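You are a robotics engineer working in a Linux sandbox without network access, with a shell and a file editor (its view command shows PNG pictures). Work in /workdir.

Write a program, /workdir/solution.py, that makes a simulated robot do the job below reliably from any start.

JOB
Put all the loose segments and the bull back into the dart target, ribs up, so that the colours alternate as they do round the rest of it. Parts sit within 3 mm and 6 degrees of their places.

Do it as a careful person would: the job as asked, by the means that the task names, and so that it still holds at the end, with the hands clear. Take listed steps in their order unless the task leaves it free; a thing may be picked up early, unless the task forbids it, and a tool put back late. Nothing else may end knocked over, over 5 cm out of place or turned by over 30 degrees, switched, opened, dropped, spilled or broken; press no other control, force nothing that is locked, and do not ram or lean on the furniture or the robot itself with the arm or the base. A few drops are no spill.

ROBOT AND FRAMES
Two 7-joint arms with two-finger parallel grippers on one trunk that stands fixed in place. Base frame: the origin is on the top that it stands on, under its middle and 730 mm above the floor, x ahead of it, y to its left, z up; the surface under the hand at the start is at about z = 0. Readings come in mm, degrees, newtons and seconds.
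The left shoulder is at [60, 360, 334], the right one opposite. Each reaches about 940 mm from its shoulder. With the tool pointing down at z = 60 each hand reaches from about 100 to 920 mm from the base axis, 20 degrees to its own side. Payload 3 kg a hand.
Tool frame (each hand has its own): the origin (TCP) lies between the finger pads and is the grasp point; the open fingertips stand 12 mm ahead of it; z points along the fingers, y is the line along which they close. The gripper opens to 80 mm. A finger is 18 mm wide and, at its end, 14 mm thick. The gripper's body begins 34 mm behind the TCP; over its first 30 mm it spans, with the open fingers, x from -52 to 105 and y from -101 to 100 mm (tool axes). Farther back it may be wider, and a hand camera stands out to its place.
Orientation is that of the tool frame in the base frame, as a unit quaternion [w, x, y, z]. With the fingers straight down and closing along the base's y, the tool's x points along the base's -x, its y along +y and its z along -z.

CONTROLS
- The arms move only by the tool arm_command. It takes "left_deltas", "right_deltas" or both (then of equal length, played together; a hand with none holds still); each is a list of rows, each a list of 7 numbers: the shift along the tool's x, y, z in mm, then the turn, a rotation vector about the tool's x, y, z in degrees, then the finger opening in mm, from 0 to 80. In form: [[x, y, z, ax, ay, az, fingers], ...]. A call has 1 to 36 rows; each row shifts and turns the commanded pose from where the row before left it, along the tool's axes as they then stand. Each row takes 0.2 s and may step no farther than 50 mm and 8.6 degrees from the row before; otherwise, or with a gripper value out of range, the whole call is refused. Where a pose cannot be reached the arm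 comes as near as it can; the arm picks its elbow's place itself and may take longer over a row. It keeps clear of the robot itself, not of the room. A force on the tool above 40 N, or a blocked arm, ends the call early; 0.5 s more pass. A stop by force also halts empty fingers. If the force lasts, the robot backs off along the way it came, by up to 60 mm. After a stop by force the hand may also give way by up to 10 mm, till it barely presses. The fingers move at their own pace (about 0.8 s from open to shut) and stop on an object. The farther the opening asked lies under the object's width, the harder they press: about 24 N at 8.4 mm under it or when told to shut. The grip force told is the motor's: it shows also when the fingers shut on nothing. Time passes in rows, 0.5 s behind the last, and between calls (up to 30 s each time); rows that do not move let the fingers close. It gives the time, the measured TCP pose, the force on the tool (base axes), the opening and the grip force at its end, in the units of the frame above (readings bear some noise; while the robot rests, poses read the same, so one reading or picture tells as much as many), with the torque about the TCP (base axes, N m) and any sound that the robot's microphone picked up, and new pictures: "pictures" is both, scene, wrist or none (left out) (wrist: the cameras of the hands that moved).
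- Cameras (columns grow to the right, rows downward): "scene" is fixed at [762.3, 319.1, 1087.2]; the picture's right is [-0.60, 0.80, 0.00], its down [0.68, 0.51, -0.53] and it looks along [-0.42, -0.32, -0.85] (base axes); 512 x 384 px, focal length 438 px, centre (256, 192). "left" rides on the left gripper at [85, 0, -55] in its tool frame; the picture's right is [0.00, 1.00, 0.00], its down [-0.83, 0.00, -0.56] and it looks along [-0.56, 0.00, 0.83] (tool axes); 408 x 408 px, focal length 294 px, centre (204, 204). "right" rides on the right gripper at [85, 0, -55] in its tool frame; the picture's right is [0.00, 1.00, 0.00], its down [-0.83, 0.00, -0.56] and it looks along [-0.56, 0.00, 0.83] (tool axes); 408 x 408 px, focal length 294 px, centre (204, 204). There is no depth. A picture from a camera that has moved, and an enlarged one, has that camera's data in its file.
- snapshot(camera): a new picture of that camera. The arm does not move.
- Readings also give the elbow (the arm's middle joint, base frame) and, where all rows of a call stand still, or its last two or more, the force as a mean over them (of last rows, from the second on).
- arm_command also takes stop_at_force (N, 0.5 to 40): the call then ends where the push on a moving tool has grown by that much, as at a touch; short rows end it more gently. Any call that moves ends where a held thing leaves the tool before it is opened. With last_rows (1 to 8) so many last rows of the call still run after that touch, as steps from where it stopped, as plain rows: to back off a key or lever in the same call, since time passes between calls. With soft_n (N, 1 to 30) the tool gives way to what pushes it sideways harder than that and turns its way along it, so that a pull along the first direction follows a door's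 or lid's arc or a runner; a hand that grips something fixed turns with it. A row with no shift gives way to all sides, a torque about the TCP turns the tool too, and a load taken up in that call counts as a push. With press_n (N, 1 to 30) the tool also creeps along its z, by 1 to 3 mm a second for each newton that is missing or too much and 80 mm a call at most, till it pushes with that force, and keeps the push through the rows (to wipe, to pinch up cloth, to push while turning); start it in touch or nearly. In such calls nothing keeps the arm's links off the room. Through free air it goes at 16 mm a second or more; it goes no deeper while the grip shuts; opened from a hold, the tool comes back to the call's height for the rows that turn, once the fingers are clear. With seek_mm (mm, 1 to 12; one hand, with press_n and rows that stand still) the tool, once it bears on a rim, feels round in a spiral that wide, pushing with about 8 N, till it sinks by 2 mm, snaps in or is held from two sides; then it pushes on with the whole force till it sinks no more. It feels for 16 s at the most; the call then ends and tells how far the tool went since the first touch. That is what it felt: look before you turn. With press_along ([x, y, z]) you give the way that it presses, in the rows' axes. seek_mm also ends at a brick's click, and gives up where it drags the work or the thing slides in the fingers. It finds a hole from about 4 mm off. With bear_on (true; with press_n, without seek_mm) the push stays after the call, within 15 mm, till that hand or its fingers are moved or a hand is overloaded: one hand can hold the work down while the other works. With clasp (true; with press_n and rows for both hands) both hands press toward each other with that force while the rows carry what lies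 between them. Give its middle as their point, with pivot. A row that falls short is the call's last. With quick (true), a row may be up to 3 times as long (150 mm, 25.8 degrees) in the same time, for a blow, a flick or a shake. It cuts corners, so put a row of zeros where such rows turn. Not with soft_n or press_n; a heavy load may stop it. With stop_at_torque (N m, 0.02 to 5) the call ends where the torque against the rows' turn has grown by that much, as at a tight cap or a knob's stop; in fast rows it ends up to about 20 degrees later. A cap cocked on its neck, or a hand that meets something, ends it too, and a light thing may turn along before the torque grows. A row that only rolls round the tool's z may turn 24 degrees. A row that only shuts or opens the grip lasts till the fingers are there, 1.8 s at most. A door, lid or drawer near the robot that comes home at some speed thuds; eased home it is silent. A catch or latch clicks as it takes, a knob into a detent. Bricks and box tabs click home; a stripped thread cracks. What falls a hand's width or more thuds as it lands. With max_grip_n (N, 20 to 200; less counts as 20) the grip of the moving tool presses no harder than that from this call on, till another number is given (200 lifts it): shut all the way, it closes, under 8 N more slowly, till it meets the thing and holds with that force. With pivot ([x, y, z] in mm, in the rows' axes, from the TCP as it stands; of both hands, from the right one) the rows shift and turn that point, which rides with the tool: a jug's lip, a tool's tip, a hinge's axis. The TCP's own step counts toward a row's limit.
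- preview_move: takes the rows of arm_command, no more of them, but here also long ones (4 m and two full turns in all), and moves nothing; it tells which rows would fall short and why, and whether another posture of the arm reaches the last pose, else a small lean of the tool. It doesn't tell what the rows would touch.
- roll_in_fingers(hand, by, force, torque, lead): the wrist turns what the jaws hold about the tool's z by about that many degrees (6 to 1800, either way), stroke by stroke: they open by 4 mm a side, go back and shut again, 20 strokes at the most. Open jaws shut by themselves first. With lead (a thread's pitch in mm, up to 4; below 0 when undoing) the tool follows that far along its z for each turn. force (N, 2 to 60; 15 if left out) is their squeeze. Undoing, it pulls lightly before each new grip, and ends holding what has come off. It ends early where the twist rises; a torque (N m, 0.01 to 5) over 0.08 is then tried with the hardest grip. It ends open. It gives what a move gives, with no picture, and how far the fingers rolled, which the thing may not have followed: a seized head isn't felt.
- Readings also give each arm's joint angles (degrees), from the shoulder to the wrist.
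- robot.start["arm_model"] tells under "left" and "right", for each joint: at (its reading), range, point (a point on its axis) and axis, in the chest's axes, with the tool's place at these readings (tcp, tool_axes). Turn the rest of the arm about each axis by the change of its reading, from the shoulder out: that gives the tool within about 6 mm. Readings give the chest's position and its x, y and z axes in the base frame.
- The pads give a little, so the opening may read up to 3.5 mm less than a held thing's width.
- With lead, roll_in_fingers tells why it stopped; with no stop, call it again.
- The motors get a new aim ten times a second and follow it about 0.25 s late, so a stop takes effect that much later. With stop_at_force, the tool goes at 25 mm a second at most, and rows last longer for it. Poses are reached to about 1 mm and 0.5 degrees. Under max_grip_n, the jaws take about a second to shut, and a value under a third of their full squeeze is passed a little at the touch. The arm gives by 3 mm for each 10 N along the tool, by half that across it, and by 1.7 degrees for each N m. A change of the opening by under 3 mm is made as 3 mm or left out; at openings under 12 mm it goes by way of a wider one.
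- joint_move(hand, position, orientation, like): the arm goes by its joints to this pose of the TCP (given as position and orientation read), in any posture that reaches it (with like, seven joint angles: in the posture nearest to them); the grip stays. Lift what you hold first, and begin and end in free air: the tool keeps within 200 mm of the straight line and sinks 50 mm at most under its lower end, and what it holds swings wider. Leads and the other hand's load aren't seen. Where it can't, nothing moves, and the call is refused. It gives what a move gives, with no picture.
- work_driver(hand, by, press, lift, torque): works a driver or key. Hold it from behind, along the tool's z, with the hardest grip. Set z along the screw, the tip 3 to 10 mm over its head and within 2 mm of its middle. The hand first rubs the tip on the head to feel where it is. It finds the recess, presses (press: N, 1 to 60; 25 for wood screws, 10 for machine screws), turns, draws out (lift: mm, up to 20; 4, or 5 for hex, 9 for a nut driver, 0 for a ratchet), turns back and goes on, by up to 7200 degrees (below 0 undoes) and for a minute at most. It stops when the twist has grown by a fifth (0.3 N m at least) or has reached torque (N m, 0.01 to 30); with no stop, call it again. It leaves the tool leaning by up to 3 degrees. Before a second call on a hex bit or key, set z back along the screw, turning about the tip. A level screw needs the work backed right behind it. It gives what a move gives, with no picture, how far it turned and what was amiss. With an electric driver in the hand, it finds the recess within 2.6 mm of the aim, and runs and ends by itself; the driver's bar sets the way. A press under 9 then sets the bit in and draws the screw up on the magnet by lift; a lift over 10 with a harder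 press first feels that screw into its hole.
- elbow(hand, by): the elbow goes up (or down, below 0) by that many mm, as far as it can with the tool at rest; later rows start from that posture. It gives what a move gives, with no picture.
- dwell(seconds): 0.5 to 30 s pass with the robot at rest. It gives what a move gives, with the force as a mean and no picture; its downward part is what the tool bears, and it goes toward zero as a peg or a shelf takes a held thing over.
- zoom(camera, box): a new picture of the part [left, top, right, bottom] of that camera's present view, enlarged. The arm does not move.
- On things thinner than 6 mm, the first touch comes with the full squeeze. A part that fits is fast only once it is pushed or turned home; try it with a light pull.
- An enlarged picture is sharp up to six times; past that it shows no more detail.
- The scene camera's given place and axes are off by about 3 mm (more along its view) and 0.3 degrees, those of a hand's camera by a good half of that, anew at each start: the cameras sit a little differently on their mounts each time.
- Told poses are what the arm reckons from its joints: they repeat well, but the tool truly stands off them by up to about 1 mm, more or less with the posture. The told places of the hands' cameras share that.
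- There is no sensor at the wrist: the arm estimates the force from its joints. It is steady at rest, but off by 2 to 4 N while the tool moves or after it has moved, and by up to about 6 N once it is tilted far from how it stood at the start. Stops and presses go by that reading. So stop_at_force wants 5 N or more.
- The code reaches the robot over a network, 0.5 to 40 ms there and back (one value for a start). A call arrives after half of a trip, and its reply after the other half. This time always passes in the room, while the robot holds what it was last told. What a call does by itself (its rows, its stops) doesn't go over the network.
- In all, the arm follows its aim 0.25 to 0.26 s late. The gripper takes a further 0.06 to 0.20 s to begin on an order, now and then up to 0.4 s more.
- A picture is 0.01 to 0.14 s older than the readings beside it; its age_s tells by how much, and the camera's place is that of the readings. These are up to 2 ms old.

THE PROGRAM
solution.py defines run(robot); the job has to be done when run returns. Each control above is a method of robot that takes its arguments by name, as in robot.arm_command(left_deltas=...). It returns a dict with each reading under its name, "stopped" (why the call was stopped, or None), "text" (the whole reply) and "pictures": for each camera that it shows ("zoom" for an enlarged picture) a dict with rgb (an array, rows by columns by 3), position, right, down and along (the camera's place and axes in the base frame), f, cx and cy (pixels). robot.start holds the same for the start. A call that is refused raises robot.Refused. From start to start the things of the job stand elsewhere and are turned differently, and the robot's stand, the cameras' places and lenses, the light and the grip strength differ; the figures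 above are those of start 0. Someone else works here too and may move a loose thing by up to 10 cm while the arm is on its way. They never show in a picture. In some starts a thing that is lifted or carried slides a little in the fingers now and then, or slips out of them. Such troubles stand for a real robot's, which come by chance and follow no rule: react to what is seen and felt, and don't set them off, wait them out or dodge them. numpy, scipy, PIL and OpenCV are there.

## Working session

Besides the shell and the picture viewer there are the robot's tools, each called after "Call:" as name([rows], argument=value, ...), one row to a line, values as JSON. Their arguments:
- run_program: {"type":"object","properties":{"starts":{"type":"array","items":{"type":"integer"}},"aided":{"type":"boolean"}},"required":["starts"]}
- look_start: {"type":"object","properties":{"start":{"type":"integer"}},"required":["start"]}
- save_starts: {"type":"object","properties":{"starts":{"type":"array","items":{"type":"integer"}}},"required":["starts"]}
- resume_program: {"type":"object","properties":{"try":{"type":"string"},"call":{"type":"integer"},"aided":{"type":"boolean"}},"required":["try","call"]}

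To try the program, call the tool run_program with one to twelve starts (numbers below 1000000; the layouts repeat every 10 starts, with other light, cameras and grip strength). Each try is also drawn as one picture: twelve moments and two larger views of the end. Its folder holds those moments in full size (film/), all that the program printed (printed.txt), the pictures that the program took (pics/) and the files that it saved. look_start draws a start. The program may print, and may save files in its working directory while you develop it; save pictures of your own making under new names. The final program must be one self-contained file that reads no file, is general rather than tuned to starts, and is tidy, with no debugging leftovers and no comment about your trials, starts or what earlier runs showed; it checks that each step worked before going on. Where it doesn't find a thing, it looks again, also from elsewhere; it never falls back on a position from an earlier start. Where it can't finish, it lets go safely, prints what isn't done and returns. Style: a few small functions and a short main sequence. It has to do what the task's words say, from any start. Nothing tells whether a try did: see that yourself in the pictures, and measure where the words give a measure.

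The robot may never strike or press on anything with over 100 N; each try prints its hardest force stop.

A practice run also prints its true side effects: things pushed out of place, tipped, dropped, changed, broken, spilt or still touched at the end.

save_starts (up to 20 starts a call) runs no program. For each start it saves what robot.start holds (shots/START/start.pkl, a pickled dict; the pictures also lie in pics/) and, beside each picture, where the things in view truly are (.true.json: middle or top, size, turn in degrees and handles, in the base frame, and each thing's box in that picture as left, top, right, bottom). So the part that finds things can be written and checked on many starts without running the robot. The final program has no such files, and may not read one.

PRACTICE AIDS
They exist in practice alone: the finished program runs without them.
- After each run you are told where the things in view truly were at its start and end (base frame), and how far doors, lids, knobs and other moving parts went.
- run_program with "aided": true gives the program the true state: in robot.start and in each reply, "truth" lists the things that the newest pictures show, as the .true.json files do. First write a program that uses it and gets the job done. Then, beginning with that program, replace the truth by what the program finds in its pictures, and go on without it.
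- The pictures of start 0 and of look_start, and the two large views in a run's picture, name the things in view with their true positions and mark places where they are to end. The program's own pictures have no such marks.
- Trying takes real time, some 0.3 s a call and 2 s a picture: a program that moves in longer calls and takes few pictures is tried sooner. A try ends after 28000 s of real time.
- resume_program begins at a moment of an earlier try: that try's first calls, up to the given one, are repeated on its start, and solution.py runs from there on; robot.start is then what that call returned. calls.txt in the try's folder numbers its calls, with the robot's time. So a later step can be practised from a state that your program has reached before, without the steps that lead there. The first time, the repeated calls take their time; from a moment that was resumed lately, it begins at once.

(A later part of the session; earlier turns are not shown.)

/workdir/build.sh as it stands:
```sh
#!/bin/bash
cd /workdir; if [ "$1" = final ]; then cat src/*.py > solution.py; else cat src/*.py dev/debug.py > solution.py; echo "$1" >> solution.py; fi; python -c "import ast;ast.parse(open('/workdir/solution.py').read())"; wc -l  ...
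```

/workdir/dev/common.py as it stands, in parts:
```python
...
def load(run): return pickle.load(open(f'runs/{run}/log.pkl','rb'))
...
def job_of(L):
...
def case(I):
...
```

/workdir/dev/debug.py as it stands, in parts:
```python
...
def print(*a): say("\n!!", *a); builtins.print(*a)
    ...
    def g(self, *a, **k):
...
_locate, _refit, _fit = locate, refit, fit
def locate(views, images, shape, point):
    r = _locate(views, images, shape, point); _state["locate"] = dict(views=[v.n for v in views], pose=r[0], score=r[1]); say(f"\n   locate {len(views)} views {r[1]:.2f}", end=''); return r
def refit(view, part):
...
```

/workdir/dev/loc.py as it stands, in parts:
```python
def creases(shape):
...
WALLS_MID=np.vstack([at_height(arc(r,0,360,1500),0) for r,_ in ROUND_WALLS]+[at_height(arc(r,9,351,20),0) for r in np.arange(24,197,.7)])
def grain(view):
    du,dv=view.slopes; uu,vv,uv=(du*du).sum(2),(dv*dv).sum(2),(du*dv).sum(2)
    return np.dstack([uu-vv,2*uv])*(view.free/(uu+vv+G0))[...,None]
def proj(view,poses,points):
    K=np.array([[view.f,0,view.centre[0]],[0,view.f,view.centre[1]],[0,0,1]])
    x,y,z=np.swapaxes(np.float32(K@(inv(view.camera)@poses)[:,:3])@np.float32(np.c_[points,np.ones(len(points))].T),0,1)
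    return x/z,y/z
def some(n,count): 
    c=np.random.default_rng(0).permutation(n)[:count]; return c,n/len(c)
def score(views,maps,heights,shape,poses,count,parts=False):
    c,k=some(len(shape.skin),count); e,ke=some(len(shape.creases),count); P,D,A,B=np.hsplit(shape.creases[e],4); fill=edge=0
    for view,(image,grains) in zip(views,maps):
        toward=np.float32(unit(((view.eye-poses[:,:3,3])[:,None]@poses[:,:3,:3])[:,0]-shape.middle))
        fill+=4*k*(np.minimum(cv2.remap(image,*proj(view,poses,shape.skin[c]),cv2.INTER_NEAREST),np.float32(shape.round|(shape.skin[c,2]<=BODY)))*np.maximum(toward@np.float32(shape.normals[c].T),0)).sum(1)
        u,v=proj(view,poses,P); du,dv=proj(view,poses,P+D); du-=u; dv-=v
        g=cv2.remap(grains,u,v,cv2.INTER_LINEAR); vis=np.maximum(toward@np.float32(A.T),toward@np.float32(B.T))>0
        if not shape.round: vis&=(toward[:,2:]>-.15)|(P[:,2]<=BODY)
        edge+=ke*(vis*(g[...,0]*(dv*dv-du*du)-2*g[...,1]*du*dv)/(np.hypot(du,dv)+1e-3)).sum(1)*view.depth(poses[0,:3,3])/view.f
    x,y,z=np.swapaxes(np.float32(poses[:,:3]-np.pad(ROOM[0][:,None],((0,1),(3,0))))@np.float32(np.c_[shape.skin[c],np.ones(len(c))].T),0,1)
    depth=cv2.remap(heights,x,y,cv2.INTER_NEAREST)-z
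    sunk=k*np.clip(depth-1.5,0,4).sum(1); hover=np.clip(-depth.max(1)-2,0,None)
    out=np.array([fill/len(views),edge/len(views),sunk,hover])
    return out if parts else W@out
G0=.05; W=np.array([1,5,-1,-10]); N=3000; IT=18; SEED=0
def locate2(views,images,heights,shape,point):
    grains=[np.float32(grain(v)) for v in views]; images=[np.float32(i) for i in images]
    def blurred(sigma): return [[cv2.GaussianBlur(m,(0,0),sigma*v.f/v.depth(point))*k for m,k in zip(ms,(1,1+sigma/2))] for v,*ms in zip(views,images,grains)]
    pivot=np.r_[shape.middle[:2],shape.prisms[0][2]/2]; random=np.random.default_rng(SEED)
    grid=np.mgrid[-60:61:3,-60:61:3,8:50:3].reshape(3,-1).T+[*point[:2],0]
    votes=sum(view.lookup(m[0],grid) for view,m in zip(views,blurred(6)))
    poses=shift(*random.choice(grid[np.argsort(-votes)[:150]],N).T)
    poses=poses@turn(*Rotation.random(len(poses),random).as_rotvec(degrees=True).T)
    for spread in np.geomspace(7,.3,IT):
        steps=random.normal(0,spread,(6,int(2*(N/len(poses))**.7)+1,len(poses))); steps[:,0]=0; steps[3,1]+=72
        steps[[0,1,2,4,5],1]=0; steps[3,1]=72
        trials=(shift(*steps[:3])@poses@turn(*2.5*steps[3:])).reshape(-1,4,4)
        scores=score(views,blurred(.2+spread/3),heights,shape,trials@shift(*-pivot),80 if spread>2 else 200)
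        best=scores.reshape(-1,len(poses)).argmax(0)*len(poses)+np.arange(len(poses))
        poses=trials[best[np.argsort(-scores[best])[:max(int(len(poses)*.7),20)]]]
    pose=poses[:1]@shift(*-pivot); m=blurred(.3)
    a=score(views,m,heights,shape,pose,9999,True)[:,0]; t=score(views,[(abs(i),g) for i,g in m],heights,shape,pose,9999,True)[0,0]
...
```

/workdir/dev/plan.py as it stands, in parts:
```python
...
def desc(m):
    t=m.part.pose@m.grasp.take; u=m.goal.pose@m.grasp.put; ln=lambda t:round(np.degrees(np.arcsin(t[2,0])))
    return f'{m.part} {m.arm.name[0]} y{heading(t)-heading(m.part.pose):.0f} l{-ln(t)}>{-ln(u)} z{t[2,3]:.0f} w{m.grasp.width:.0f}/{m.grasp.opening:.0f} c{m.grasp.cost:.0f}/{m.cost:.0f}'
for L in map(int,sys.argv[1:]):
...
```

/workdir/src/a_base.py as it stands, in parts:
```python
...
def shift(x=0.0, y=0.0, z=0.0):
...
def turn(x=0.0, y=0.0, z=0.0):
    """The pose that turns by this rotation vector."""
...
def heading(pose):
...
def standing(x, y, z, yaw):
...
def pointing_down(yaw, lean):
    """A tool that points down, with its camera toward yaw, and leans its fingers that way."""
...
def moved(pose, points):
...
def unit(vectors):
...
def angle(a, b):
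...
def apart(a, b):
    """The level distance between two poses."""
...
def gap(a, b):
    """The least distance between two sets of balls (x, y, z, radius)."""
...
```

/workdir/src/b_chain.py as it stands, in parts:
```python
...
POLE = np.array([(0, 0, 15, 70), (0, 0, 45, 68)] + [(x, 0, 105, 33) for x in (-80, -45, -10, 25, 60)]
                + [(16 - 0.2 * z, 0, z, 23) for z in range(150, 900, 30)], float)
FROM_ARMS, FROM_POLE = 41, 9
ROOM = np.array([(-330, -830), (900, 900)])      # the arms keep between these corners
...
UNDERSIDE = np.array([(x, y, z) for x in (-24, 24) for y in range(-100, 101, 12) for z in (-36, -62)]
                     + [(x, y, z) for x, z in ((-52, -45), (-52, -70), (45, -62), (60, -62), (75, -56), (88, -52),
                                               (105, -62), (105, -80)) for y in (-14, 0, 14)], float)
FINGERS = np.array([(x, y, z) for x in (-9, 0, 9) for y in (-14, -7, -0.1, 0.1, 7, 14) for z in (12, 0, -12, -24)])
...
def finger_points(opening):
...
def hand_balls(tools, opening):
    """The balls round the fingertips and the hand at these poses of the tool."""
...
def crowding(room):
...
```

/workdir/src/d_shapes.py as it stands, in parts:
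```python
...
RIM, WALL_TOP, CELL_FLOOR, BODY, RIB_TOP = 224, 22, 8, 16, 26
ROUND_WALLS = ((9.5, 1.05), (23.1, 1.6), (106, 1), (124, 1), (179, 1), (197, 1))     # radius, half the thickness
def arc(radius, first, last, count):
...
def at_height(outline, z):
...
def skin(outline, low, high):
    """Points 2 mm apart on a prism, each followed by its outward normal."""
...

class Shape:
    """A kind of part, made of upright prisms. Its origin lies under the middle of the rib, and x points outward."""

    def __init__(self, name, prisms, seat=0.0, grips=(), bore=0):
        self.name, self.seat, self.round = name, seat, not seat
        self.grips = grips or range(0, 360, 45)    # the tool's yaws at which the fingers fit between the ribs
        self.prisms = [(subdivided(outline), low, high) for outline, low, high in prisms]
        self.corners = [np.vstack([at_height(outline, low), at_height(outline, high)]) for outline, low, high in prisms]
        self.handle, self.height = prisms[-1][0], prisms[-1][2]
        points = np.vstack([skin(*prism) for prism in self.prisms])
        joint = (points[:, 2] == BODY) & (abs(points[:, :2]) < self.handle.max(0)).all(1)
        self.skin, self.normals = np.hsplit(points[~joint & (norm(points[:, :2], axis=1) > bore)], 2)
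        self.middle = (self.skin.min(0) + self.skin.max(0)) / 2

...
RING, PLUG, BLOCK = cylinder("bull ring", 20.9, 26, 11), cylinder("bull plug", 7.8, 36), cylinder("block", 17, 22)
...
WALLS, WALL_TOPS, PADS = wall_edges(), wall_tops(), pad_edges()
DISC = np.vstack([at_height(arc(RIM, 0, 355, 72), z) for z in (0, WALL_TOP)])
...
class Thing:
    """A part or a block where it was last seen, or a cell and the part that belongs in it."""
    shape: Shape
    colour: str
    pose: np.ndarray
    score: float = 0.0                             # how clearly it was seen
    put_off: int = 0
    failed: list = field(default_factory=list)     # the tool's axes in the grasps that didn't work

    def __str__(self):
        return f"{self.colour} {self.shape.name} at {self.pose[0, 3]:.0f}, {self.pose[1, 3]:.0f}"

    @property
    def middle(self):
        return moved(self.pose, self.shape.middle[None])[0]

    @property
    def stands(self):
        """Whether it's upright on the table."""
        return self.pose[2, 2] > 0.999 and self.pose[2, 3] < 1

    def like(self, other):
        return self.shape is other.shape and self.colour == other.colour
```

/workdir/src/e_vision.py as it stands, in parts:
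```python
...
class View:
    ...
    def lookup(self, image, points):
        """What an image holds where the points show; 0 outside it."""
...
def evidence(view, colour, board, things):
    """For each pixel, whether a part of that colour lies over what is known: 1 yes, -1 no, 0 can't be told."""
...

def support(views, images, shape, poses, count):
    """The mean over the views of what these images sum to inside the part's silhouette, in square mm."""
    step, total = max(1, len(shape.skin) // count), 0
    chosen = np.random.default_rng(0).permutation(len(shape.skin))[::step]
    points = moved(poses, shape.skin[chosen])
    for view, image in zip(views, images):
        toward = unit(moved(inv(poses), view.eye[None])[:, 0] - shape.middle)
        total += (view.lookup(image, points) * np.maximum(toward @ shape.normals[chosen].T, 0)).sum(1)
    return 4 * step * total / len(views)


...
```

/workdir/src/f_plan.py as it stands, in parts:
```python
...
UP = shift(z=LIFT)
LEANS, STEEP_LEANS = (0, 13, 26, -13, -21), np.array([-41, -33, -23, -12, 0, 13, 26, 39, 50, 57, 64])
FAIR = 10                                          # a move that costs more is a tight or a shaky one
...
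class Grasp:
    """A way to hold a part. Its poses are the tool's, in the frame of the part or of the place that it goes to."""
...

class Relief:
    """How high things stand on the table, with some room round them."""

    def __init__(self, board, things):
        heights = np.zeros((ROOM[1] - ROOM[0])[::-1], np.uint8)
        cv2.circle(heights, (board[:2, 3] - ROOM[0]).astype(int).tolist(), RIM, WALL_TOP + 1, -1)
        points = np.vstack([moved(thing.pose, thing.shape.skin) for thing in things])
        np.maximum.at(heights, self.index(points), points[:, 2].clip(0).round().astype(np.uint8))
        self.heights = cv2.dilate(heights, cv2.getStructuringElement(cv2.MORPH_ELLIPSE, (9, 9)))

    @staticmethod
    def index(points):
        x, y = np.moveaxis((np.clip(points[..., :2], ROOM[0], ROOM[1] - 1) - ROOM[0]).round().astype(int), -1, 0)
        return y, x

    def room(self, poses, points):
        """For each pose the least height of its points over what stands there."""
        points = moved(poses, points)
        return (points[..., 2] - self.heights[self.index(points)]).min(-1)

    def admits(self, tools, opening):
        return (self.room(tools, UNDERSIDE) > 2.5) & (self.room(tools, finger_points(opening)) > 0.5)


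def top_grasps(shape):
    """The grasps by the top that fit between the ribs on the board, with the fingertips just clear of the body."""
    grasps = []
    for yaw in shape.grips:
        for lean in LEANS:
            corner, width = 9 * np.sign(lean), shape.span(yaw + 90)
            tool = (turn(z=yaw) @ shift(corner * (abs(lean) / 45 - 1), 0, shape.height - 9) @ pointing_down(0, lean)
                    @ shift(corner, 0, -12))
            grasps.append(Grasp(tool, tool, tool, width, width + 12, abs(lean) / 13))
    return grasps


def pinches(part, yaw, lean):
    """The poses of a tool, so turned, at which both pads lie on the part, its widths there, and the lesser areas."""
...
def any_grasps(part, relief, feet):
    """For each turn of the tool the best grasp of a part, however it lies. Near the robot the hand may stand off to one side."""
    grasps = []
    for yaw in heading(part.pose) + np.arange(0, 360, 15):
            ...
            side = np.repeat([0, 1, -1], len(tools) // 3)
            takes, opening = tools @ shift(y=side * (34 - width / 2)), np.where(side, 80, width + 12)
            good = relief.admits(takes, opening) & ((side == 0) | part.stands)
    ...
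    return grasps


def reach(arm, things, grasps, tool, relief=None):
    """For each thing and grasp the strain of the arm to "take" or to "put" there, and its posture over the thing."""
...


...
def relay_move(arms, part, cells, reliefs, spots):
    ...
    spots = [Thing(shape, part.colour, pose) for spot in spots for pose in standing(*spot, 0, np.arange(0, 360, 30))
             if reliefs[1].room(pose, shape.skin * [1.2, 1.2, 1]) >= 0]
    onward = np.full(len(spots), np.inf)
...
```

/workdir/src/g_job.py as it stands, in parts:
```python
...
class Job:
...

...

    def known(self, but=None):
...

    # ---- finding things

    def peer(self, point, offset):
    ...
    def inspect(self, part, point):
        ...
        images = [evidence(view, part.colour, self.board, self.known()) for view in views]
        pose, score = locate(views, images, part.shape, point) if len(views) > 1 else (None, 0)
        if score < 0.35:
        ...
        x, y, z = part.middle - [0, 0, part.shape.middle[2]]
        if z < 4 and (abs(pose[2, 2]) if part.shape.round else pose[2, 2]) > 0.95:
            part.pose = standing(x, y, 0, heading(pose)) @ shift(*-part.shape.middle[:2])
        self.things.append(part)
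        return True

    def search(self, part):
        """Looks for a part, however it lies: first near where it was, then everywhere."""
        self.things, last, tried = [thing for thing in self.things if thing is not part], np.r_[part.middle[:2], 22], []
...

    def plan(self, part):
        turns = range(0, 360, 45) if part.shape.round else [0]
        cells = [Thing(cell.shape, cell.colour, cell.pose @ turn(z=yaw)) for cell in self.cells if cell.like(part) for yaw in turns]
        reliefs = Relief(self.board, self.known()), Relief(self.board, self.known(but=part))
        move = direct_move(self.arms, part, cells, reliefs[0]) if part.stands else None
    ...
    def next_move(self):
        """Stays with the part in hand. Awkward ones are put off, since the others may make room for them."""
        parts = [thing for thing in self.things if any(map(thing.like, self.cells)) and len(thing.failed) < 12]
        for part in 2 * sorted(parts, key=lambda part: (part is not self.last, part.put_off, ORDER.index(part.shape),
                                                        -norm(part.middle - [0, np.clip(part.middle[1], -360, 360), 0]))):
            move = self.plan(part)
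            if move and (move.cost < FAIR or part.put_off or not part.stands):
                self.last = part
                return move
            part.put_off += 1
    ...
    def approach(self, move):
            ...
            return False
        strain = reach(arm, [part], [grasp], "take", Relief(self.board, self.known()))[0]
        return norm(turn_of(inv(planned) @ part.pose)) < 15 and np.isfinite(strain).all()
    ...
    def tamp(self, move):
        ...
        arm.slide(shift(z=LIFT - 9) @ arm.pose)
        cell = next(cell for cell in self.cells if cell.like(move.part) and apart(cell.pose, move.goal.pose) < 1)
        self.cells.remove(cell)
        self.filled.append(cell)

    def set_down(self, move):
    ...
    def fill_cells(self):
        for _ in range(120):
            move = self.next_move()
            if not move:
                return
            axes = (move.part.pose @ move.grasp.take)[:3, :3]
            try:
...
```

```bash
cd /workdir && python - <<'EOF'
def sub(p,a,b):
    s=open(p).read(); assert s.count(a)==1,(p,a,s.count(a)); open(p,'w').write(s.replace(a,b))
p='src/d_shapes.py'
sub(p,'''class Shape:
''','''def creases(outline, low, high):
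    """Short pieces of a prism's edges: each one's middle, its run, and the normals of the two faces that meet there."""
    runs = at_height(np.roll(outline, -1, 0) - outline, 0)
    sides, up = np.cross(unit(runs), [0, 0, 1]), np.tile([0, 0, 1.0], (len(outline), 1))
    before = np.roll(sides, 1, 0)
    return np.vstack([np.c_[at_height(outline, z) + runs / 2, runs, sides, way * up] for z, way in ((0, -1), (high, 1)) if z >= low]
                     + [np.c_[at_height(outline, z), 2 * up, sides, before][angle(sides, before) > 35]
                        for z in range(low + 1, high, 2)])


class Shape:
''')
sub(p,'''        points = np.vstack([skin(*prism) for prism in self.prisms])
''','''        points, self.creases = (np.random.default_rng(0).permutation(np.vstack([pieces(*prism) for prism in self.prisms]))
                                for pieces in (skin, creases))
''')
sub(p,'''    put_off: int = 0
''','''    put_off: int = 0
    tries: int = 0
''')
s=open(p).read()
s=s.rstrip('\n')+'''


class Relief:
    """How high the board and the things stand over each square mm of the table, with a margin round them."""

    def __init__(self, board, things, margin):
        heights, self.margin = np.zeros((ROOM[1] - ROOM[0])[::-1], np.uint8), margin
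        floor = at_height(arc(ROUND_WALLS[-1][0], 0, 355, 72), CELL_FLOOR)
        for face in [DISC[72:], floor, *WALL_TOPS]:
            cv2.fillConvexPoly(heights, np.int32(16 * (moved(board, face)[:, :2] - ROOM[0])), face[0, 2], shift=4)
        points = np.vstack([moved(thing.pose, thing.shape.skin) for thing in things])
        np.maximum.at(heights, self.index(points), points[:, 2].clip(0).round().astype(np.uint8))
        heights = cv2.morphologyEx(heights, cv2.MORPH_CLOSE, np.ones((3, 3)))
        self.heights = cv2.dilate(heights, cv2.getStructuringElement(cv2.MORPH_ELLIPSE, (2 * margin + 1,) * 2))

    @staticmethod
    def index(points):
        return tuple(np.clip(points[..., k] - ROOM[0, k] + 0.5, 0, ROOM[1, k] - ROOM[0, k] - 1).astype(int) for k in (1, 0))

    def room(self, poses, points):
        """At each pose the height of each point over what stands there."""
        points = moved(poses, points)
        return points[..., 2] - self.heights[self.index(points)]

    def admits(self, tools, opening):
        return (self.room(tools, UNDERSIDE) > 3).all(-1) & (self.room(tools, finger_points(opening)) > 0.5).all(-1)


'''
open(p,'w').write(s)
p='src/f_plan.py'; s=open(p).read()
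a=s.index('class Relief:'); b=s.index('def top_grasps'); s=s[:a]+s[b:]; open(p,'w').write(s)
sub(p,'np.where(side, 80, width + 12)','np.where(side, 80, width + 3 * relief.margin)')
sub(p,'if reliefs[1].room(pose, shape.skin * [1.2, 1.2, 1]) >= 0]','if reliefs[1].room(pose, shape.skin * [1.2, 1.2, 1]).min() >= 0]')
p='src/e_vision.py'; s=open(p).read()
s=s[:s.index('def support(')]+'''def grain(view):
    """The direction of the edge at each pixel, as the cosine and sine of twice its angle; less where it's faint."""
    du, dv = view.slopes
    uu, vv, uv = ((a * b).sum(2) for a, b in ((du, du), (dv, dv), (du, dv)))
    return np.dstack([vv - uu, -2 * uv]) * (view.free / (uu + vv + 0.05))[..., None]


def support(view, maps, shape, poses, count):
    """For each pose the evidence in the part's silhouette, in square mm, and the length of its edges that shows."""
    lens = np.c_[view.f * np.eye(3, 2), [*view.centre, 1]]
    cameras = np.float32(lens @ (inv(view.camera) @ poses)[:, :3])

    def pixels(points):
        u, v, depth = np.swapaxes(cameras @ np.float32(np.c_[points, np.ones(len(points))]).T, 0, 1)
        return np.array([u / depth, v / depth])

    toward = unit(moved(inv(poses), view.eye[None])[:, 0] - shape.middle)
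    skin, (middles, runs, one, other) = shape.skin[:count], np.hsplit(shape.creases[:count], 4)
    tint = np.minimum(cv2.remap(maps[0], *pixels(skin), cv2.INTER_NEAREST), shape.round | (skin[:, 2] <= BODY))
    fill = 4 * len(shape.skin) * (tint * np.maximum(toward @ shape.normals[:count].T, 0)).mean(1)
    du, dv = pixels(middles + runs) - (at := pixels(middles))
    cosine, sine = np.moveaxis(cv2.remap(maps[1], *at, cv2.INTER_LINEAR), 2, 0)
    seen = np.maximum(toward @ one.T, toward @ other.T) > 0
    seen &= shape.round | (middles[:, 2] <= BODY) | (toward[:, 2:] > -0.15)
    along = (cosine * (du * du - dv * dv) + sine * 2 * du * dv) / (np.hypot(du, dv) + 1e-3)
    return fill, len(shape.creases) * (seen * along).mean(1) * view.depth(poses[0, :3, 3]) / view.f


def locate(views, images, relief, shape, point):
    """The pose near a point in which a part explains the views best, however it lies, and the share of evidence for it.

    Many guesses are jiggled and turned over, less and less, and the worse ones drop out.
    """
    grains, random = [grain(view) for view in views], np.random.default_rng(0)
    pivot = shift(*-shape.corners[0].mean(0) * [0, 0, 1] - shape.middle * [1, 1, 0])

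    def blurred(sigma):
        return [(view, [cv2.GaussianBlur(np.float32(image), (0, 0), sigma * view.f / view.depth(point))
                        for image in (tint, edges * (1 + sigma / 2))]) for view, tint, edges in zip(views, images, grains)]

    def merit(poses, spread):
        count = 80 if spread > 2 else 200
        fill, edges = np.mean([support(*seen, shape, poses, count) for seen in blurred(0.2 + spread / 3)], 0)
        room = relief.room(poses, (shape.skin - 1.5 * shape.normals)[:count])
        sunk, afloat = len(shape.skin) * np.clip(-room, 0, 4).mean(1), np.clip(room.min(1) - 3.5, 0, None)
        return fill + 10 * edges - sunk - 10 * afloat

    grid = np.mgrid[-60:61:3, -60:61:3, 8:50:3].reshape(3, -1).T + [*point[:2], 0]
    votes = sum(view.lookup(maps[0], grid) for view, maps in blurred(6))
    poses = shift(*random.choice(grid[np.argsort(-votes)[:150]], 4000).T)
    poses[:, :3, :3] = Rotation.random(len(poses), random).as_matrix()
    for spread in np.geomspace(7, 0.3, 18):
        steps = random.normal(0, spread, (6, int(2 * (4000 / len(poses)) ** 0.7) + 1, len(poses)))
        steps[3:] *= 2.5
        steps[:, :2], steps[3, 1] = 0, 180
        trials = (shift(*steps[:3]) @ poses @ turn(*steps[3:])).reshape(-1, 4, 4)
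        merits = merit(trials @ pivot, spread)
        best = merits.reshape(-1, len(poses)).argmax(0) * len(poses) + np.arange(len(poses))
        poses = trials[best[np.argsort(-merits[best])[:max(int(0.7 * len(poses)), 20)]]]
    agreed, telling = (np.mean([support(view, (kind(tint), edges), shape, poses[:1] @ pivot, 9999)[0]
                                for view, (tint, edges) in blurred(0.3)]) for kind in (np.copy, abs))
    return poses[0] @ pivot, agreed / (telling + 30)


'''
open(p,'w').write(s)
p='src/g_job.py'
sub(p,"locate(views, images, part.shape, point) if","locate(views, images, Relief(self.board, self.known(), 0), part.shape, point) if")
sub('dev/debug.py',"def locate(views, images, shape, point):\n    r = _locate(views, images, shape, point)","def locate(views, *a):\n    r = _locate(views, *a)")
EOF
cat > dev/loctest.py <<'EOF'
exec(open('dev/common.py').read()); cv2.setNumThreads(1)
A=pickle.load(open(sys.argv[2] if len(sys.argv)>2 else 'dev/inspects.pkl','rb'))
for k in eval(sys.argv[1]):
    I=A[k]; views,known,sh=case(I); g=I['g']; t0=time.time()
    images=[evidence(v,I['colour'],I['board'],known) for v in views]
    pose,s=locate(views,images,Relief(I['board'],known,0),sh,I['point'])
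    m=moved(pose,sh.middle[None])[0]; tilt=np.degrees(np.arccos(pose[2,2])); e=(m-g['centre']) if g else m*0
    dy=(heading(pose@turn(z=-90))-g['yaw']+180)%360-180 if g else 0
    print(k,I['colour'][0],sh.name[:5],'s%.2f'%s,'tilt %d/%s'%(tilt,g and g['tilt']),'dy %d'%dy,e.round().astype(int),'%.0fs'%(time.time()-t0),'BAD'*int(bool(g) and (norm(e)>3 or abs(tilt-g['tilt'])>8 or abs(dy)>20)),flush=True)
EOF
export OMP_NUM_THREADS=1 OPENBLAS_NUM_THREADS=1; python dev/loctest.py "range(0,71,2)" > /tmp/a.txt 2>&1 & python dev/loctest.py "range(1,71,2)" > /tmp/b.txt; wait; sort -n /tmp/a.txt /tmp/b.txt | awk '/BAD/ || NR%12==0'
```

```text
11 y wide  s0.96 tilt 1/0 dy 0 [0 0 0] 5s 
23 y wide  s0.97 tilt 153/156 dy 0 [ 0  0 -1] 5s 
35 g short s0.83 tilt 179/180 dy 0 [0 0 0] 4s 
47 b wide  s0.87 tilt 89/90 dy 0 [0 0 0] 5s 
48 y narro s0.94 tilt 93/90 dy 82 [0 1 0] 6s BAD
49 y narro s-1.05 tilt 107/0 dy -37 [ 14 184  27] 6s BAD
59 g short s0.92 tilt 120/121 dy 0 [0 0 0] 5s 
```

```bash
cd /workdir && python - <<'EOF'
def sub(p,a,b):
    s=open(p).read(); assert s.count(a)==1,(p,a,s.count(a)); open(p,'w').write(s.replace(a,b))
p='src/g_job.py'
sub(p,'''    def plan(self, part):''','''    def plan(self, part, margin):''')
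sub(p,'''Relief(self.board, self.known()), Relief(self.board, self.known(but=part))''','''Relief(self.board, self.known(), margin), Relief(self.board, self.known(but=part), 4)''')
sub(p,'''len(thing.failed) < 12]''','''thing.tries < 12]''')
sub(p,'''            move = self.plan(part)
''','''            move = self.plan(part, 4) or self.plan(part, 2)
''')
sub(p,'''                self.last = part
''','''                self.last, part.tries = part, part.tries + 1
''')
sub(p,'''"take", Relief(self.board, self.known()))[0]''','''"take", Relief(self.board, self.known(), 1))[0]''')
sub(p,'''        for _ in range(120):
            move = self.next_move()
            if not move:
                return
''','''        while move := self.next_move():
''')
sub(p,'''        self.things.append(part)
        return True
''','''        self.things.append(part)
        if level > 0.998:
            self.book(part, 2)
        return True
''')
sub(p,'''        if z < 4 and (abs(pose[2, 2]) if part.shape.round else pose[2, 2]) > 0.95:''','''        level = abs(pose[2, 2]) if part.shape.round else pose[2, 2]
        if z < 4 and level > 0.95:''')
sub(p,'''        cell = next(cell for cell in self.cells if cell.like(move.part) and apart(cell.pose, move.goal.pose) < 1)
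        self.cells.remove(cell)
        self.filled.append(cell)
''','''        self.book(move.part)
''')
sub(p,'''        if level > 0.998:
            self.book(part, 2)
''','''        if level > 0.998:
            self.book(part)
''')
sub(p,'''    # ---- finding things
''','''    def book(self, part):
        """Counts a cell as filled if the part is in it."""
        for cell in [cell for cell in self.cells if cell.like(part) and norm(cell.middle - part.middle) < 2]:
            self.cells.remove(cell)
            self.filled.append(cell)
            self.things = [thing for thing in self.things if thing is not part]

    # ---- finding things
''')
EOF
cat > dev/t.py <<'EOF'
exec(open('dev/common.py').read())
j=job_of(6); part=min(j.things,key=lambda t:norm(t.middle[:2]-[176,-341])); print(part,heading(part.pose),part.middle)
j.things=[t for t in j.things if t.shape is BLOCK or t is part]; print([str(t) for t in j.things], j.board[:2,3]); j.spots=[np.array([450,90.]),np.array([450,-480.]),np.array([300,-520.])]
feet=np.vstack([a.foot for a in j.arms])
for margin in (4,2):
    rel=Relief(j.board,j.known(),margin); G=any_grasps(part,rel,feet); print(margin,len(G))
    for arm in j.arms:
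        s,q=reach(arm,[part],G,'take',rel)
        for g,x in zip(G,s[0]):
            t=part.pose@g.take; room=min(gap(hand_balls(np.array([t,UP@t]),g.opening),feet))-FROM_ARMS
            if room>-3: print(arm.name,'y%.0f l%.0f w%.0f/%.0f c%.0f room %.1f'%(heading(t),np.degrees(np.arcsin(t[2,0])),g.width,g.opening,g.cost,room),t[:3,3],x)
    m=j.plan(part,margin); print(m and m.cost)
EOF
python dev/t.py
```

```text
red short ring segment at 176, -341 165.78609613485477 [ 176.12 -340.85   13.  ]
['wood block at 565, -18', 'wood block at 229, -19', 'wood block at 229, -365', 'red short ring segment at 176, -341', 'wood block at 566, -363'] [ 400.96 -190.71]
4 115
None
2 119
None
```

```bash
cd /workdir && cat > dev/t.py <<'EOF'
exec(open('dev/common.py').read())
j=job_of(6); part=min(j.things,key=lambda t:norm(t.middle[:2]-[176,-341]))
j.things=[t for t in j.things if t.shape is BLOCK or t is part]
feet=np.vstack([a.foot for a in j.arms]); rel=Relief(j.board,j.known(),2); out=[]
for yaw in heading(part.pose)+np.arange(0,360,15):
  for lean in (-45,-41,-37,-33,-28,-23,-12,39,50,57,64):
    tools,width,area=pinches(part,yaw,lean)
    if not len(tools): continue
    op=width+6; room=gap(hand_balls(tools,op),feet)-FROM_ARMS
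    u=rel.room(tools,UNDERSIDE).min(1); f=rel.room(tools,finger_points(op)).min(1)
    m=np.min([room,u-3,f-.5],0); b=m.argmax(); out.append((m[b],yaw%360,lean,room[b],u[b],f[b],width[b],area[b],*tools[b][:3,3]))
print(np.array(sorted(out)[::-1][:8]).round(1))
EOF
python dev/t.py
```

```text
[[  -4.3  165.8   50.    -4.1   -1.3    1.    20.    24.   183.9 -342.8   31.6]
 [  -5.5  180.8   50.    -5.5   -1.3    1.    21.    22.9  180.1 -340.7   31.6]
 [  -5.7  345.8  -28.    -5.2   -2.7   -0.8   20.    28.   187.8 -343.8   25.8]
 [  -6.   345.8  -23.    -6.    -1.4    2.    31.4   21.5  191.6 -344.8   16.6]
 [  -7.1  345.8  -33.    -7.1    2.8    1.    20.    44.   180.  -341.8   32. ]
 [  -7.3  240.8   50.    -7.2   -4.3   -1.    12.6   37.2  180.4 -329.5   28.6]
 [  -7.5  345.8  -37.    -7.5   -1.7    4.    20.    32.   176.1 -340.8   35. ]
 [  -8.5  330.8  -41.    -8.5    9.9    1.    21.    20.   179.6 -342.9   32. ]]
```

```bash
cd /workdir && cat > dev/t.py <<'EOF'
exec(open('dev/common.py').read())
j=job_of(6); part=min(j.things,key=lambda t:norm(t.middle[:2]-[176,-341]))
j.things=[t for t in j.things if t.shape is BLOCK or t is part]
feet=np.vstack([a.foot for a in j.arms]); rel=Relief(j.board,j.known(),2); out=[]
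def pinches(part, yaw, lean):
    points, tool = moved(part.pose, part.shape.skin), pointing_down(yaw, lean)
    tips = np.arange(points[:, 2].min() + 1, points[:, 2].max() - 2, 2)
    ahead, height = np.meshgrid(np.arange(-30, 31, 2), tips - moved(tool, FINGERS)[:, 2].min())
    tools = standing(*part.middle[:2], 0, yaw) @ shift(ahead.ravel(), 0, height.ravel()) @ pointing_down(0, lean)
    x, y, z = np.float32(points @ tool[:3, :3]).T[:, None] - np.float32(tools[:, :3, 3] @ tool[:3, :3]).T[..., None]
    between, facing = (abs(x) < 9) & (z < 11), part.shape.normals @ part.pose[:3, :3].T @ tool[:3, 1]
    ends = [np.where(between, side * y, -99).max(1) for side in (1, -1)]
    area = np.min([(between & (z > -6) & (side * y > end[:, None] - 3)) @ np.clip((side * facing - 0.6) / 0.05, 0, 4)
                   for side, end in zip((1, -1), ends)], 0)
    good = (area > 18) & (ends[0] + ends[1] < 68)
    return (tools @ shift(y=(ends[0] - ends[1]) / 2))[good], (ends[0] + ends[1])[good], area[good]
for yaw in heading(part.pose)+np.arange(0,360,7.5):
  best=[]
  for lean in (-45,-41,-37,-33,-28,-23,45,50,54,57,60,64):
    tools,width,area=pinches(part,yaw,lean)
    if not len(tools): continue
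    for side in (0,-6,6,-12,12,-20,20):
      op=np.minimum(width+6+2*abs(side),80); T=tools@shift(y=side); room=gap(hand_balls(T,op),feet)-FROM_ARMS
      u=rel.room(T,UNDERSIDE).min(1); f=rel.room(T,finger_points(op)).min(1)
      m=np.min([room,u-3,np.where(f>.5,9,f-5)],0); b=m.argmax(); best.append((m[b],yaw%360,lean,side,room[b],u[b],f[b],width[b],area[b],*T[b][:3,3]))
  if best: out.append(max(best))
print(np.array(sorted(out)[::-1][:12]).round(1))
EOF
python dev/t.py
```

```text
[[   1.8   45.8  -33.     6.     2.8    4.8    3.    18.1   24.   190.6 -327.1   18. ]
 [  -1.1  353.3  -33.   -20.    -1.1    2.8    1.    20.7   36.   182.4 -321.4   32. ]
 [  -1.2  345.8  -33.   -12.    -1.2    2.8    1.    20.    28.   184.9 -330.7   32. ]
 [  -1.7   53.3  -33.     6.    -1.7    4.1    5.    16.8   20.   189.4 -325.8   20. ]
 [  -2.2    8.3  -33.    -6.    -1.9    0.8    3.9   20.9   24.   181.2 -333.9   30. ]
 [  -2.3  218.3   50.     0.    -0.7    0.7    2.8   20.1   24.   185.3 -326.6   19.6]
 [  -2.4  165.8   50.    12.    -2.4    0.7    3.    20.    24.   184.9 -330.7   33.6]
 [  -3.5   38.3  -28.     6.    -3.5    8.4    1.2   11.9   25.   188.9 -334.4   27.8]
 [  -3.5  338.3  -37.    20.    -3.5    2.3    1.    33.4   48.   179.8 -364.2   16. ]
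 [  -3.7    0.8  -28.   -12.    -3.7    8.4    1.2   23.4   20.   185.9 -327.4   27.8]
 [  -3.9  158.3   50.    -6.    -3.9    0.4    5.    32.8   20.   185.  -351.    19.6]
 [  -4.    15.8  -33.    20.    -4.     2.8    1.    20.5   24.   183.4 -359.3   32. ]]
```

```bash
cd /workdir && cat > dev/t.py <<'EOF'
exec(open('dev/common.py').read())
j=job_of(6); part=min(j.things,key=lambda t:norm(t.middle[:2]-[176,-341]))
j.things=[t for t in j.things if t.shape is BLOCK or t is part]
feet=np.vstack([a.foot for a in j.arms]); rel=Relief(j.board,j.known(),2); rel0=Relief(j.board,j.known(but=part),2); own=Relief(j.board@shift(400,600),[part],1)
points=moved(part.pose,part.shape.skin); normals=part.shape.normals@part.pose[:3,:3].T
def ev(P):
    yaw,lean,roll,x,y,z,side=P.T
    tools=shift(x,y,z)@turn(z=yaw)@turn(x=180)@turn(y=lean)@turn(x=roll)
    X,Y,Z=np.moveaxis(moved(inv(tools),points),2,0); between=(abs(X)<9)&(Z<11); facing=tools[:,:3,1]@normals.T
    ends=[np.where(between,s*Y,-99).max(1) for s in (1,-1)]
    area=np.min([((between&(Z>-6)&(s*Y>e[:,None]-3))*np.clip((s*facing-.88)/.03,0,4)).sum(1) for s,e in zip((1,-1),ends)],0)
    op=np.clip(2*np.maximum(*ends)+8,0,99); room=gap(hand_balls(tools,op),feet)-FROM_ARMS
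    u=rel.room(tools,UNDERSIDE).min(1); f=np.minimum(rel0.room(tools,finger_points(op)).min(1),own.room(tools,finger_points(op)).min(1))
    f=np.minimum(f,rel0.room(tools,finger_points(op/2)).min(1))
    return np.min([room,u-3,np.where(f>1,9,f-3),(area-25)/2,80-op+5*(op<=80)],0),room,u,f,area,op
rng=np.random.default_rng(0)
for y0,l0,r in ((346,-28,0),(346,-28,1),(166,50,0),(166,50,1),(40,-30,1),(150,50,1)):
    P=np.tile([y0,l0,0,184,-335,28,0.],(20,1))
    for s in np.geomspace(8,.5,25):
        T=P+rng.normal(0,s,(40,20,7))*[1.5,1,1.5*r,.7,1.3,.6,0]; T[0]=P; T=T.reshape(-1,7); m=ev(T)[0]
        b=m.reshape(40,20).argmax(0)*20+np.arange(20); P=T[b[np.argsort(-m[b])]]; P[-3:]=P[:3]
    print(P[0].round(),np.array(ev(P[:1]))[:,0].round(1))
EOF
python dev/t.py
```

```text
[ 347.  -31.    0.  189. -333.   29.    0.] [ 0.4  0.5  3.4  2.3 32.  49.5]
[ 336.  -29.   -9.  189. -338.   27.    0.] [ 1.6  1.6  4.8  3.2 28.3 40.4]
[ 169.   49.    0.  185. -325.   33.    0.] [-1.7 -1.5  1.3  2.8 23.7 62.5]
[ 177.   50.   -6.  184. -318.   36.    0.] [-1.4 -1.2  1.6  2.8 22.2 78.3]
[  -0.  -32.    8.  187. -318.   32.    0.] [ 0.7  0.7  3.8  1.1 26.3 78.1]
[ 170.   49.   -0.  185. -325.   34.    0.] [-1.6 -1.6  1.4  3.  23.6 63.6]
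```

```bash
cd /workdir && cp -r src dev/src_v2 && python - <<'EOF'
def sub(p,a,b):
    s=open(p).read(); assert s.count(a)==1,(p,a,s.count(a)); open(p,'w').write(s.replace(a,b))
p='src/f_plan.py'; s=open(p).read()
a=s.index('def pinches('); b=s.index('def reach(')
s=s[:a]+'''def pinch(shape, tools):
    """Where on the tool's y the two pads meet a part, the lesser of their areas on it, and how askew they are."""
    x, y, z = np.moveaxis(moved(np.float32(inv(tools)), np.float32(shape.skin[:700])), 2, 0)
    between, facing = (abs(x) < 9) & (z < 11), np.float32(tools[:, :3, 1] @ shape.normals[:700].T)
    ends = [np.where(between, side * y, 0 - 99).max(1) for side in (1, -1)]
    areas = [(between & (z > -6) & (side * y > end[:, None] - 3) & (side * facing > 0.9)).mean(1)
             for side, end in zip((1, -1), ends)]
    axis = abs(tools[:, :3, 1])
    square = np.maximum(axis[:, 2], norm(axis[:, :2], axis=1)) if shape.round else axis.max(1)
    return -ends[1], ends[0], 4 * len(shape.skin) * np.minimum(*areas), np.degrees(np.arccos(square.clip(0, 1)))


def righting(shape, holds):
    """For each hold, how the tool stands in the frame of a spot to leave the part as upright as it can, and the cost."""
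    tools = pointing_down(0, np.arange(-42, 65, 4))
    ups = tools[:, 2, :3] @ np.swapaxes(holds[:, :3, :3], 1, 2)
    rest = (ups @ holds[:, :3, 3:])[..., 0] - (ups @ shape.skin[:100].T).min(-1)
    least = np.maximum(3 - moved(tools, UNDERSIDE)[..., 2].min(-1), 1 - moved(tools, FINGERS)[..., 2].min(-1))
    height = np.maximum(rest, least)
    tilt = np.degrees(np.arccos(np.clip(abs(ups[..., 2]) if shape.round else ups[..., 2], -1, 1)))
    cost = tilt / 4 + (height - rest) / 2 + angle(tools[:, 2, :3], np.array([0, 0, -1])) / 26
    best = np.arange(len(holds)), cost.argmin(1)
    parts = tools[best[1]] @ inv(holds)
    return inv(standing(*parts[:, :2, 3].T, -height[best], heading(parts))) @ tools[best[1]], cost[best]


def rate(part, relief, robot, tools):
    """The fields of the grasps with these poses of the tool, and by how much each is short of room."""
    takes = inv(part.pose) @ tools
    low, high, area, askew = pinch(part.shape, takes)
    aside, opening = (low + high) / 2, 2 * np.maximum(high, -low).clip(0) + 3 * relief.margin
    holds = takes @ shift(y=aside.clip(-40, 40))
    balls = np.concatenate([hand_balls(lift @ tools, opening) for lift in (shift(), UP)], 1)
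    room, (puts, cost) = gap(balls, robot), righting(part.shape, holds)
    cost += (120 / (area + 1) + askew / 3 + norm(moved(part.pose, holds[:, :3, 3] - part.shape.middle + 0)[:, :2] - part.pose[:2, 3], axis=1) / 12
             + abs(aside) / 5 + abs(tools[:, 2, 0]) * 2 + abs(tools[:, 2, 1]) * 8)
    lacks = [-room, (20 - area) / 4, opening - 80, 3 - relief.room(tools, UNDERSIDE).min(1),
             0.5 - relief.room(tools, finger_points(opening)).min(1)]
    return (takes, holds, puts, high - low, opening, cost), crowding(room), np.clip(lacks, 0, None).sum(0)


def any_grasps(part, relief, feet):
    """For each turn and lean of the tool a good grasp of a part, however it lies, found by jiggling the tool."""
    robot = np.vstack([feet + [0, 0, 0, FROM_ARMS], POLE + [0, 0, 0, FROM_POLE]])
    robot = robot[np.argsort(norm(robot[:, :3] - part.middle, axis=1) - robot[:, 3])[:14]]
    seeds = np.array([(heading(part.pose) + yaw, lean, 0, *part.middle + [0, 0, 12])
                      for yaw in range(0, 360, 30) for lean in range(-38, 60, 12)])
    settings, leeway, random = seeds, np.array([15, 6, 25, 40, 40, 40]), np.random.default_rng(part.tries)

    def rated(settings):
        yaw, lean, roll, *place = settings.T
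        return rate(part, relief, robot, shift(*place) @ pointing_down(yaw, lean) @ turn(x=roll))

    for spread in np.geomspace(8, 0.5, 60 // relief.margin):
        steps = random.normal(0, spread, (20, *seeds.shape)) * (random.random((20, *seeds.shape)) < 0.5)
        trials = np.clip(np.vstack([[settings], settings + steps]), seeds - leeway, seeds + leeway).reshape(-1, 6)
        fields, crowded, lack = rated(trials)
        best = (fields[-1].clip(0, 60) + crowded.clip(0, 5) + 6 * lack + 3 * (lack > 0)).reshape(-1, len(seeds)).argmin(0)
        settings = trials[best * len(seeds) + np.arange(len(seeds))]
    fields, _, lack = rated(settings)
    return [Grasp(*row) for row, short in zip(zip(*fields), lack) if not short]


'''+s[b:]
s=s.replace("LEANS, STEEP_LEANS = (0, 13, 26, -13, -21), np.array([-41, -33, -23, -12, 0, 13, 26, 39, 50, 57, 64])","LEANS = (0, 13, 26, -13, -21)")
s=s.replace("norm(moved(part.pose, holds[:, :3, 3] - part.shape.middle + 0)[:, :2] - part.pose[:2, 3], axis=1) / 12","norm((part.pose @ holds)[:, :2, 3] - part.middle[:2], axis=1) / 12").replace("0 - 99","-99")
open(p,'w').write(s)
EOF
cat > dev/t.py <<'EOF'
exec(open('dev/common.py').read())
j=job_of(6); part=min(j.things,key=lambda t:norm(t.middle[:2]-[176,-341]))
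j.things=[t for t in j.things if t.shape is BLOCK or t is part]; j.spots=[np.array([450,90.]),np.array([450,-480.]),np.array([300,-520.])]
feet=np.vstack([a.foot for a in j.arms])
for margin,part.tries in ((4,0),(2,0),(2,1),(2,2)):
    t0=time.time(); rel=Relief(j.board,j.known(),margin); G=any_grasps(part,rel,feet); print(margin,len(G),time.time()-t0)
    for arm in j.arms if G else []:
        s,q=reach(arm,[part],G,'take',rel)
        for g,x in zip(G,s[0]):
            t=part.pose@g.take; room=min(gap(hand_balls(np.array([t,UP@t]),g.opening),feet))-FROM_ARMS
            print(arm.name,'y%.0f l%.0f r%.0f w%.0f/%.0f c%.0f room %.1f'%(heading(t),np.degrees(np.arcsin(t[2,0])),np.degrees(np.arcsin(t[2,1])),g.width,g.opening,g.cost,room),t[:3,3],x)
EOF
python dev/t.py
```

```text
4 0 2.6715431213378906
2 1 5.401750087738037
left y46 l-32 r0 w18/33 c19 room 1.7 [ 188.49 -326.69   16.  ] 4.140277710509922
right y46 l-32 r0 w18/33 c19 room 1.7 [ 188.49 -326.69   16.  ] inf
2 1 5.209039211273193
left y-20 l-32 r3 w20/34 c12 room 0.2 [ 187.87 -340.61   28.15] 4.6033789838903285
right y-20 l-32 r3 w20/34 c12 room 0.2 [ 187.87 -340.61   28.15] inf
2 2 5.291046380996704
left y-29 l-30 r10 w21/39 c18 room 0.0 [ 188.59 -338.82   27.65] 4.462038190034052
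left y-16 l-32 r3 w20/51 c12 room 0.9 [ 187.46 -330.66   30.15] 4.3848456849047
right y-29 l-30 r10 w21/39 c18 room 0.0 [ 188.59 -338.82   27.65] inf
right y-16 l-32 r3 w20/51 c12 room 0.9 [ 187.46 -330.66   30.15] inf
```

```bash
cd /workdir && sed -i 's/l{-ln(t)}>{-ln(u)}/l{ln(t)}>{ln(u)} r{np.degrees(np.arcsin(t[2,1])):.0f}/' dev/plan.py && export OMP_NUM_THREADS=1 OPENBLAS_NUM_THREADS=1; python dev/plan.py 0 1 2 3 4 > /tmp/a.txt 2>&1 & python dev/plan.py 5 6 7 8 9 > /tmp/b.txt 2>&1; wait; cat /tmp/a.txt /tmp/b.txt | sed 's/ segment//g; s/ ring//g'
```

```text
0 moves 21 41s LEFT [] 
     ['red short at 143, -474 r y270 l58>58 r-0 z30 w8/21 c6/12R']
1 moves 25 84s LEFT [] 
     ['yellow wide at 20, 108 r y-85 l52>50 r0 z17 w52/64 c9/15R', 'red long at 95, -478 r y75 l51>50 r-1 z18 w18/30 c11/19R']
2 moves 23 52s LEFT [] 
     []
3 moves 22 55s LEFT [] 
     ['yellow wide at 75, 153 r y0 l-8>-6 r0 z15 w43/56 c3/12R', 'red long at 206, -510 r y90 l42>42 r0 z16 w15/27 c4/11R', 'red short at 204, -410 r y180 l46>46 r0 z18 w35/47 c4/13R']
4 moves 23 58s LEFT [] 
     []
5 moves 26 126s LEFT [] 
     ['green long at 184, 390 r y-90 l-26>-26 r0 z29 w14/30 c5/15R']
6 moves 20 73s LEFT ['red short at 176, -341 166'] 
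     []
7 moves 25 81s LEFT [] 
     ['yellow wide at 59, 223 r y-1 l-31>-30 r0 z18 w51/64 c5/11R', 'red long at 186, -583 r y90 l46>46 r0 z17 w15/27 c4/12R', 'red short at 130, -485 r y180 l54>54 r-0 z19 w35/47 c5/12R']
8 moves 23 73s LEFT [] 
     ['red long at 145, -448 r y90 l52>50 r-0 z18 w17/29 c6/15R']
9 moves 23 47s LEFT [] 
     []
```

```bash
cd /workdir; ls; ls src dev; wc -l src/*; cat build.sh
```

```text
build.sh
dev
lib0.py
lib1.py
mont.py
montage.py
pics
runs
shots
solution.py
src
start0
dev:
boardfit.py
boardfit2.py
coarse.py
common.py
crops.py
debug.py
footfit.py
inspects.pkl
kin.py
loc.py
locshow.py
loctest.py
overlay.py
pads.py
pads2.py
plan.py
pole.py
pole2.py
probe.py
reach.py
reach2.py
scenes.pkl
scenes.py
shape.py
show.py
src_v1
src_v2
survey.py
t.py
tight.py

src:
a_base.py
b_chain.py
c_arm.py
d_shapes.py
e_vision.py
f_plan.py
g_job.py
   75 src/a_base.py
  118 src/b_chain.py
  177 src/c_arm.py
  193 src/d_shapes.py
  340 src/e_vision.py
  159 src/f_plan.py
  281 src/g_job.py
 1343 total
#!/bin/bash
cd /workdir; if [ "$1" = final ]; then cat src/*.py > solution.py; else cat src/*.py dev/debug.py > solution.py; echo "$1" >> solution.py; fi; python -c "import ast;ast.parse(open('/workdir/solution.py').read())"; wc -l solution.py
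```

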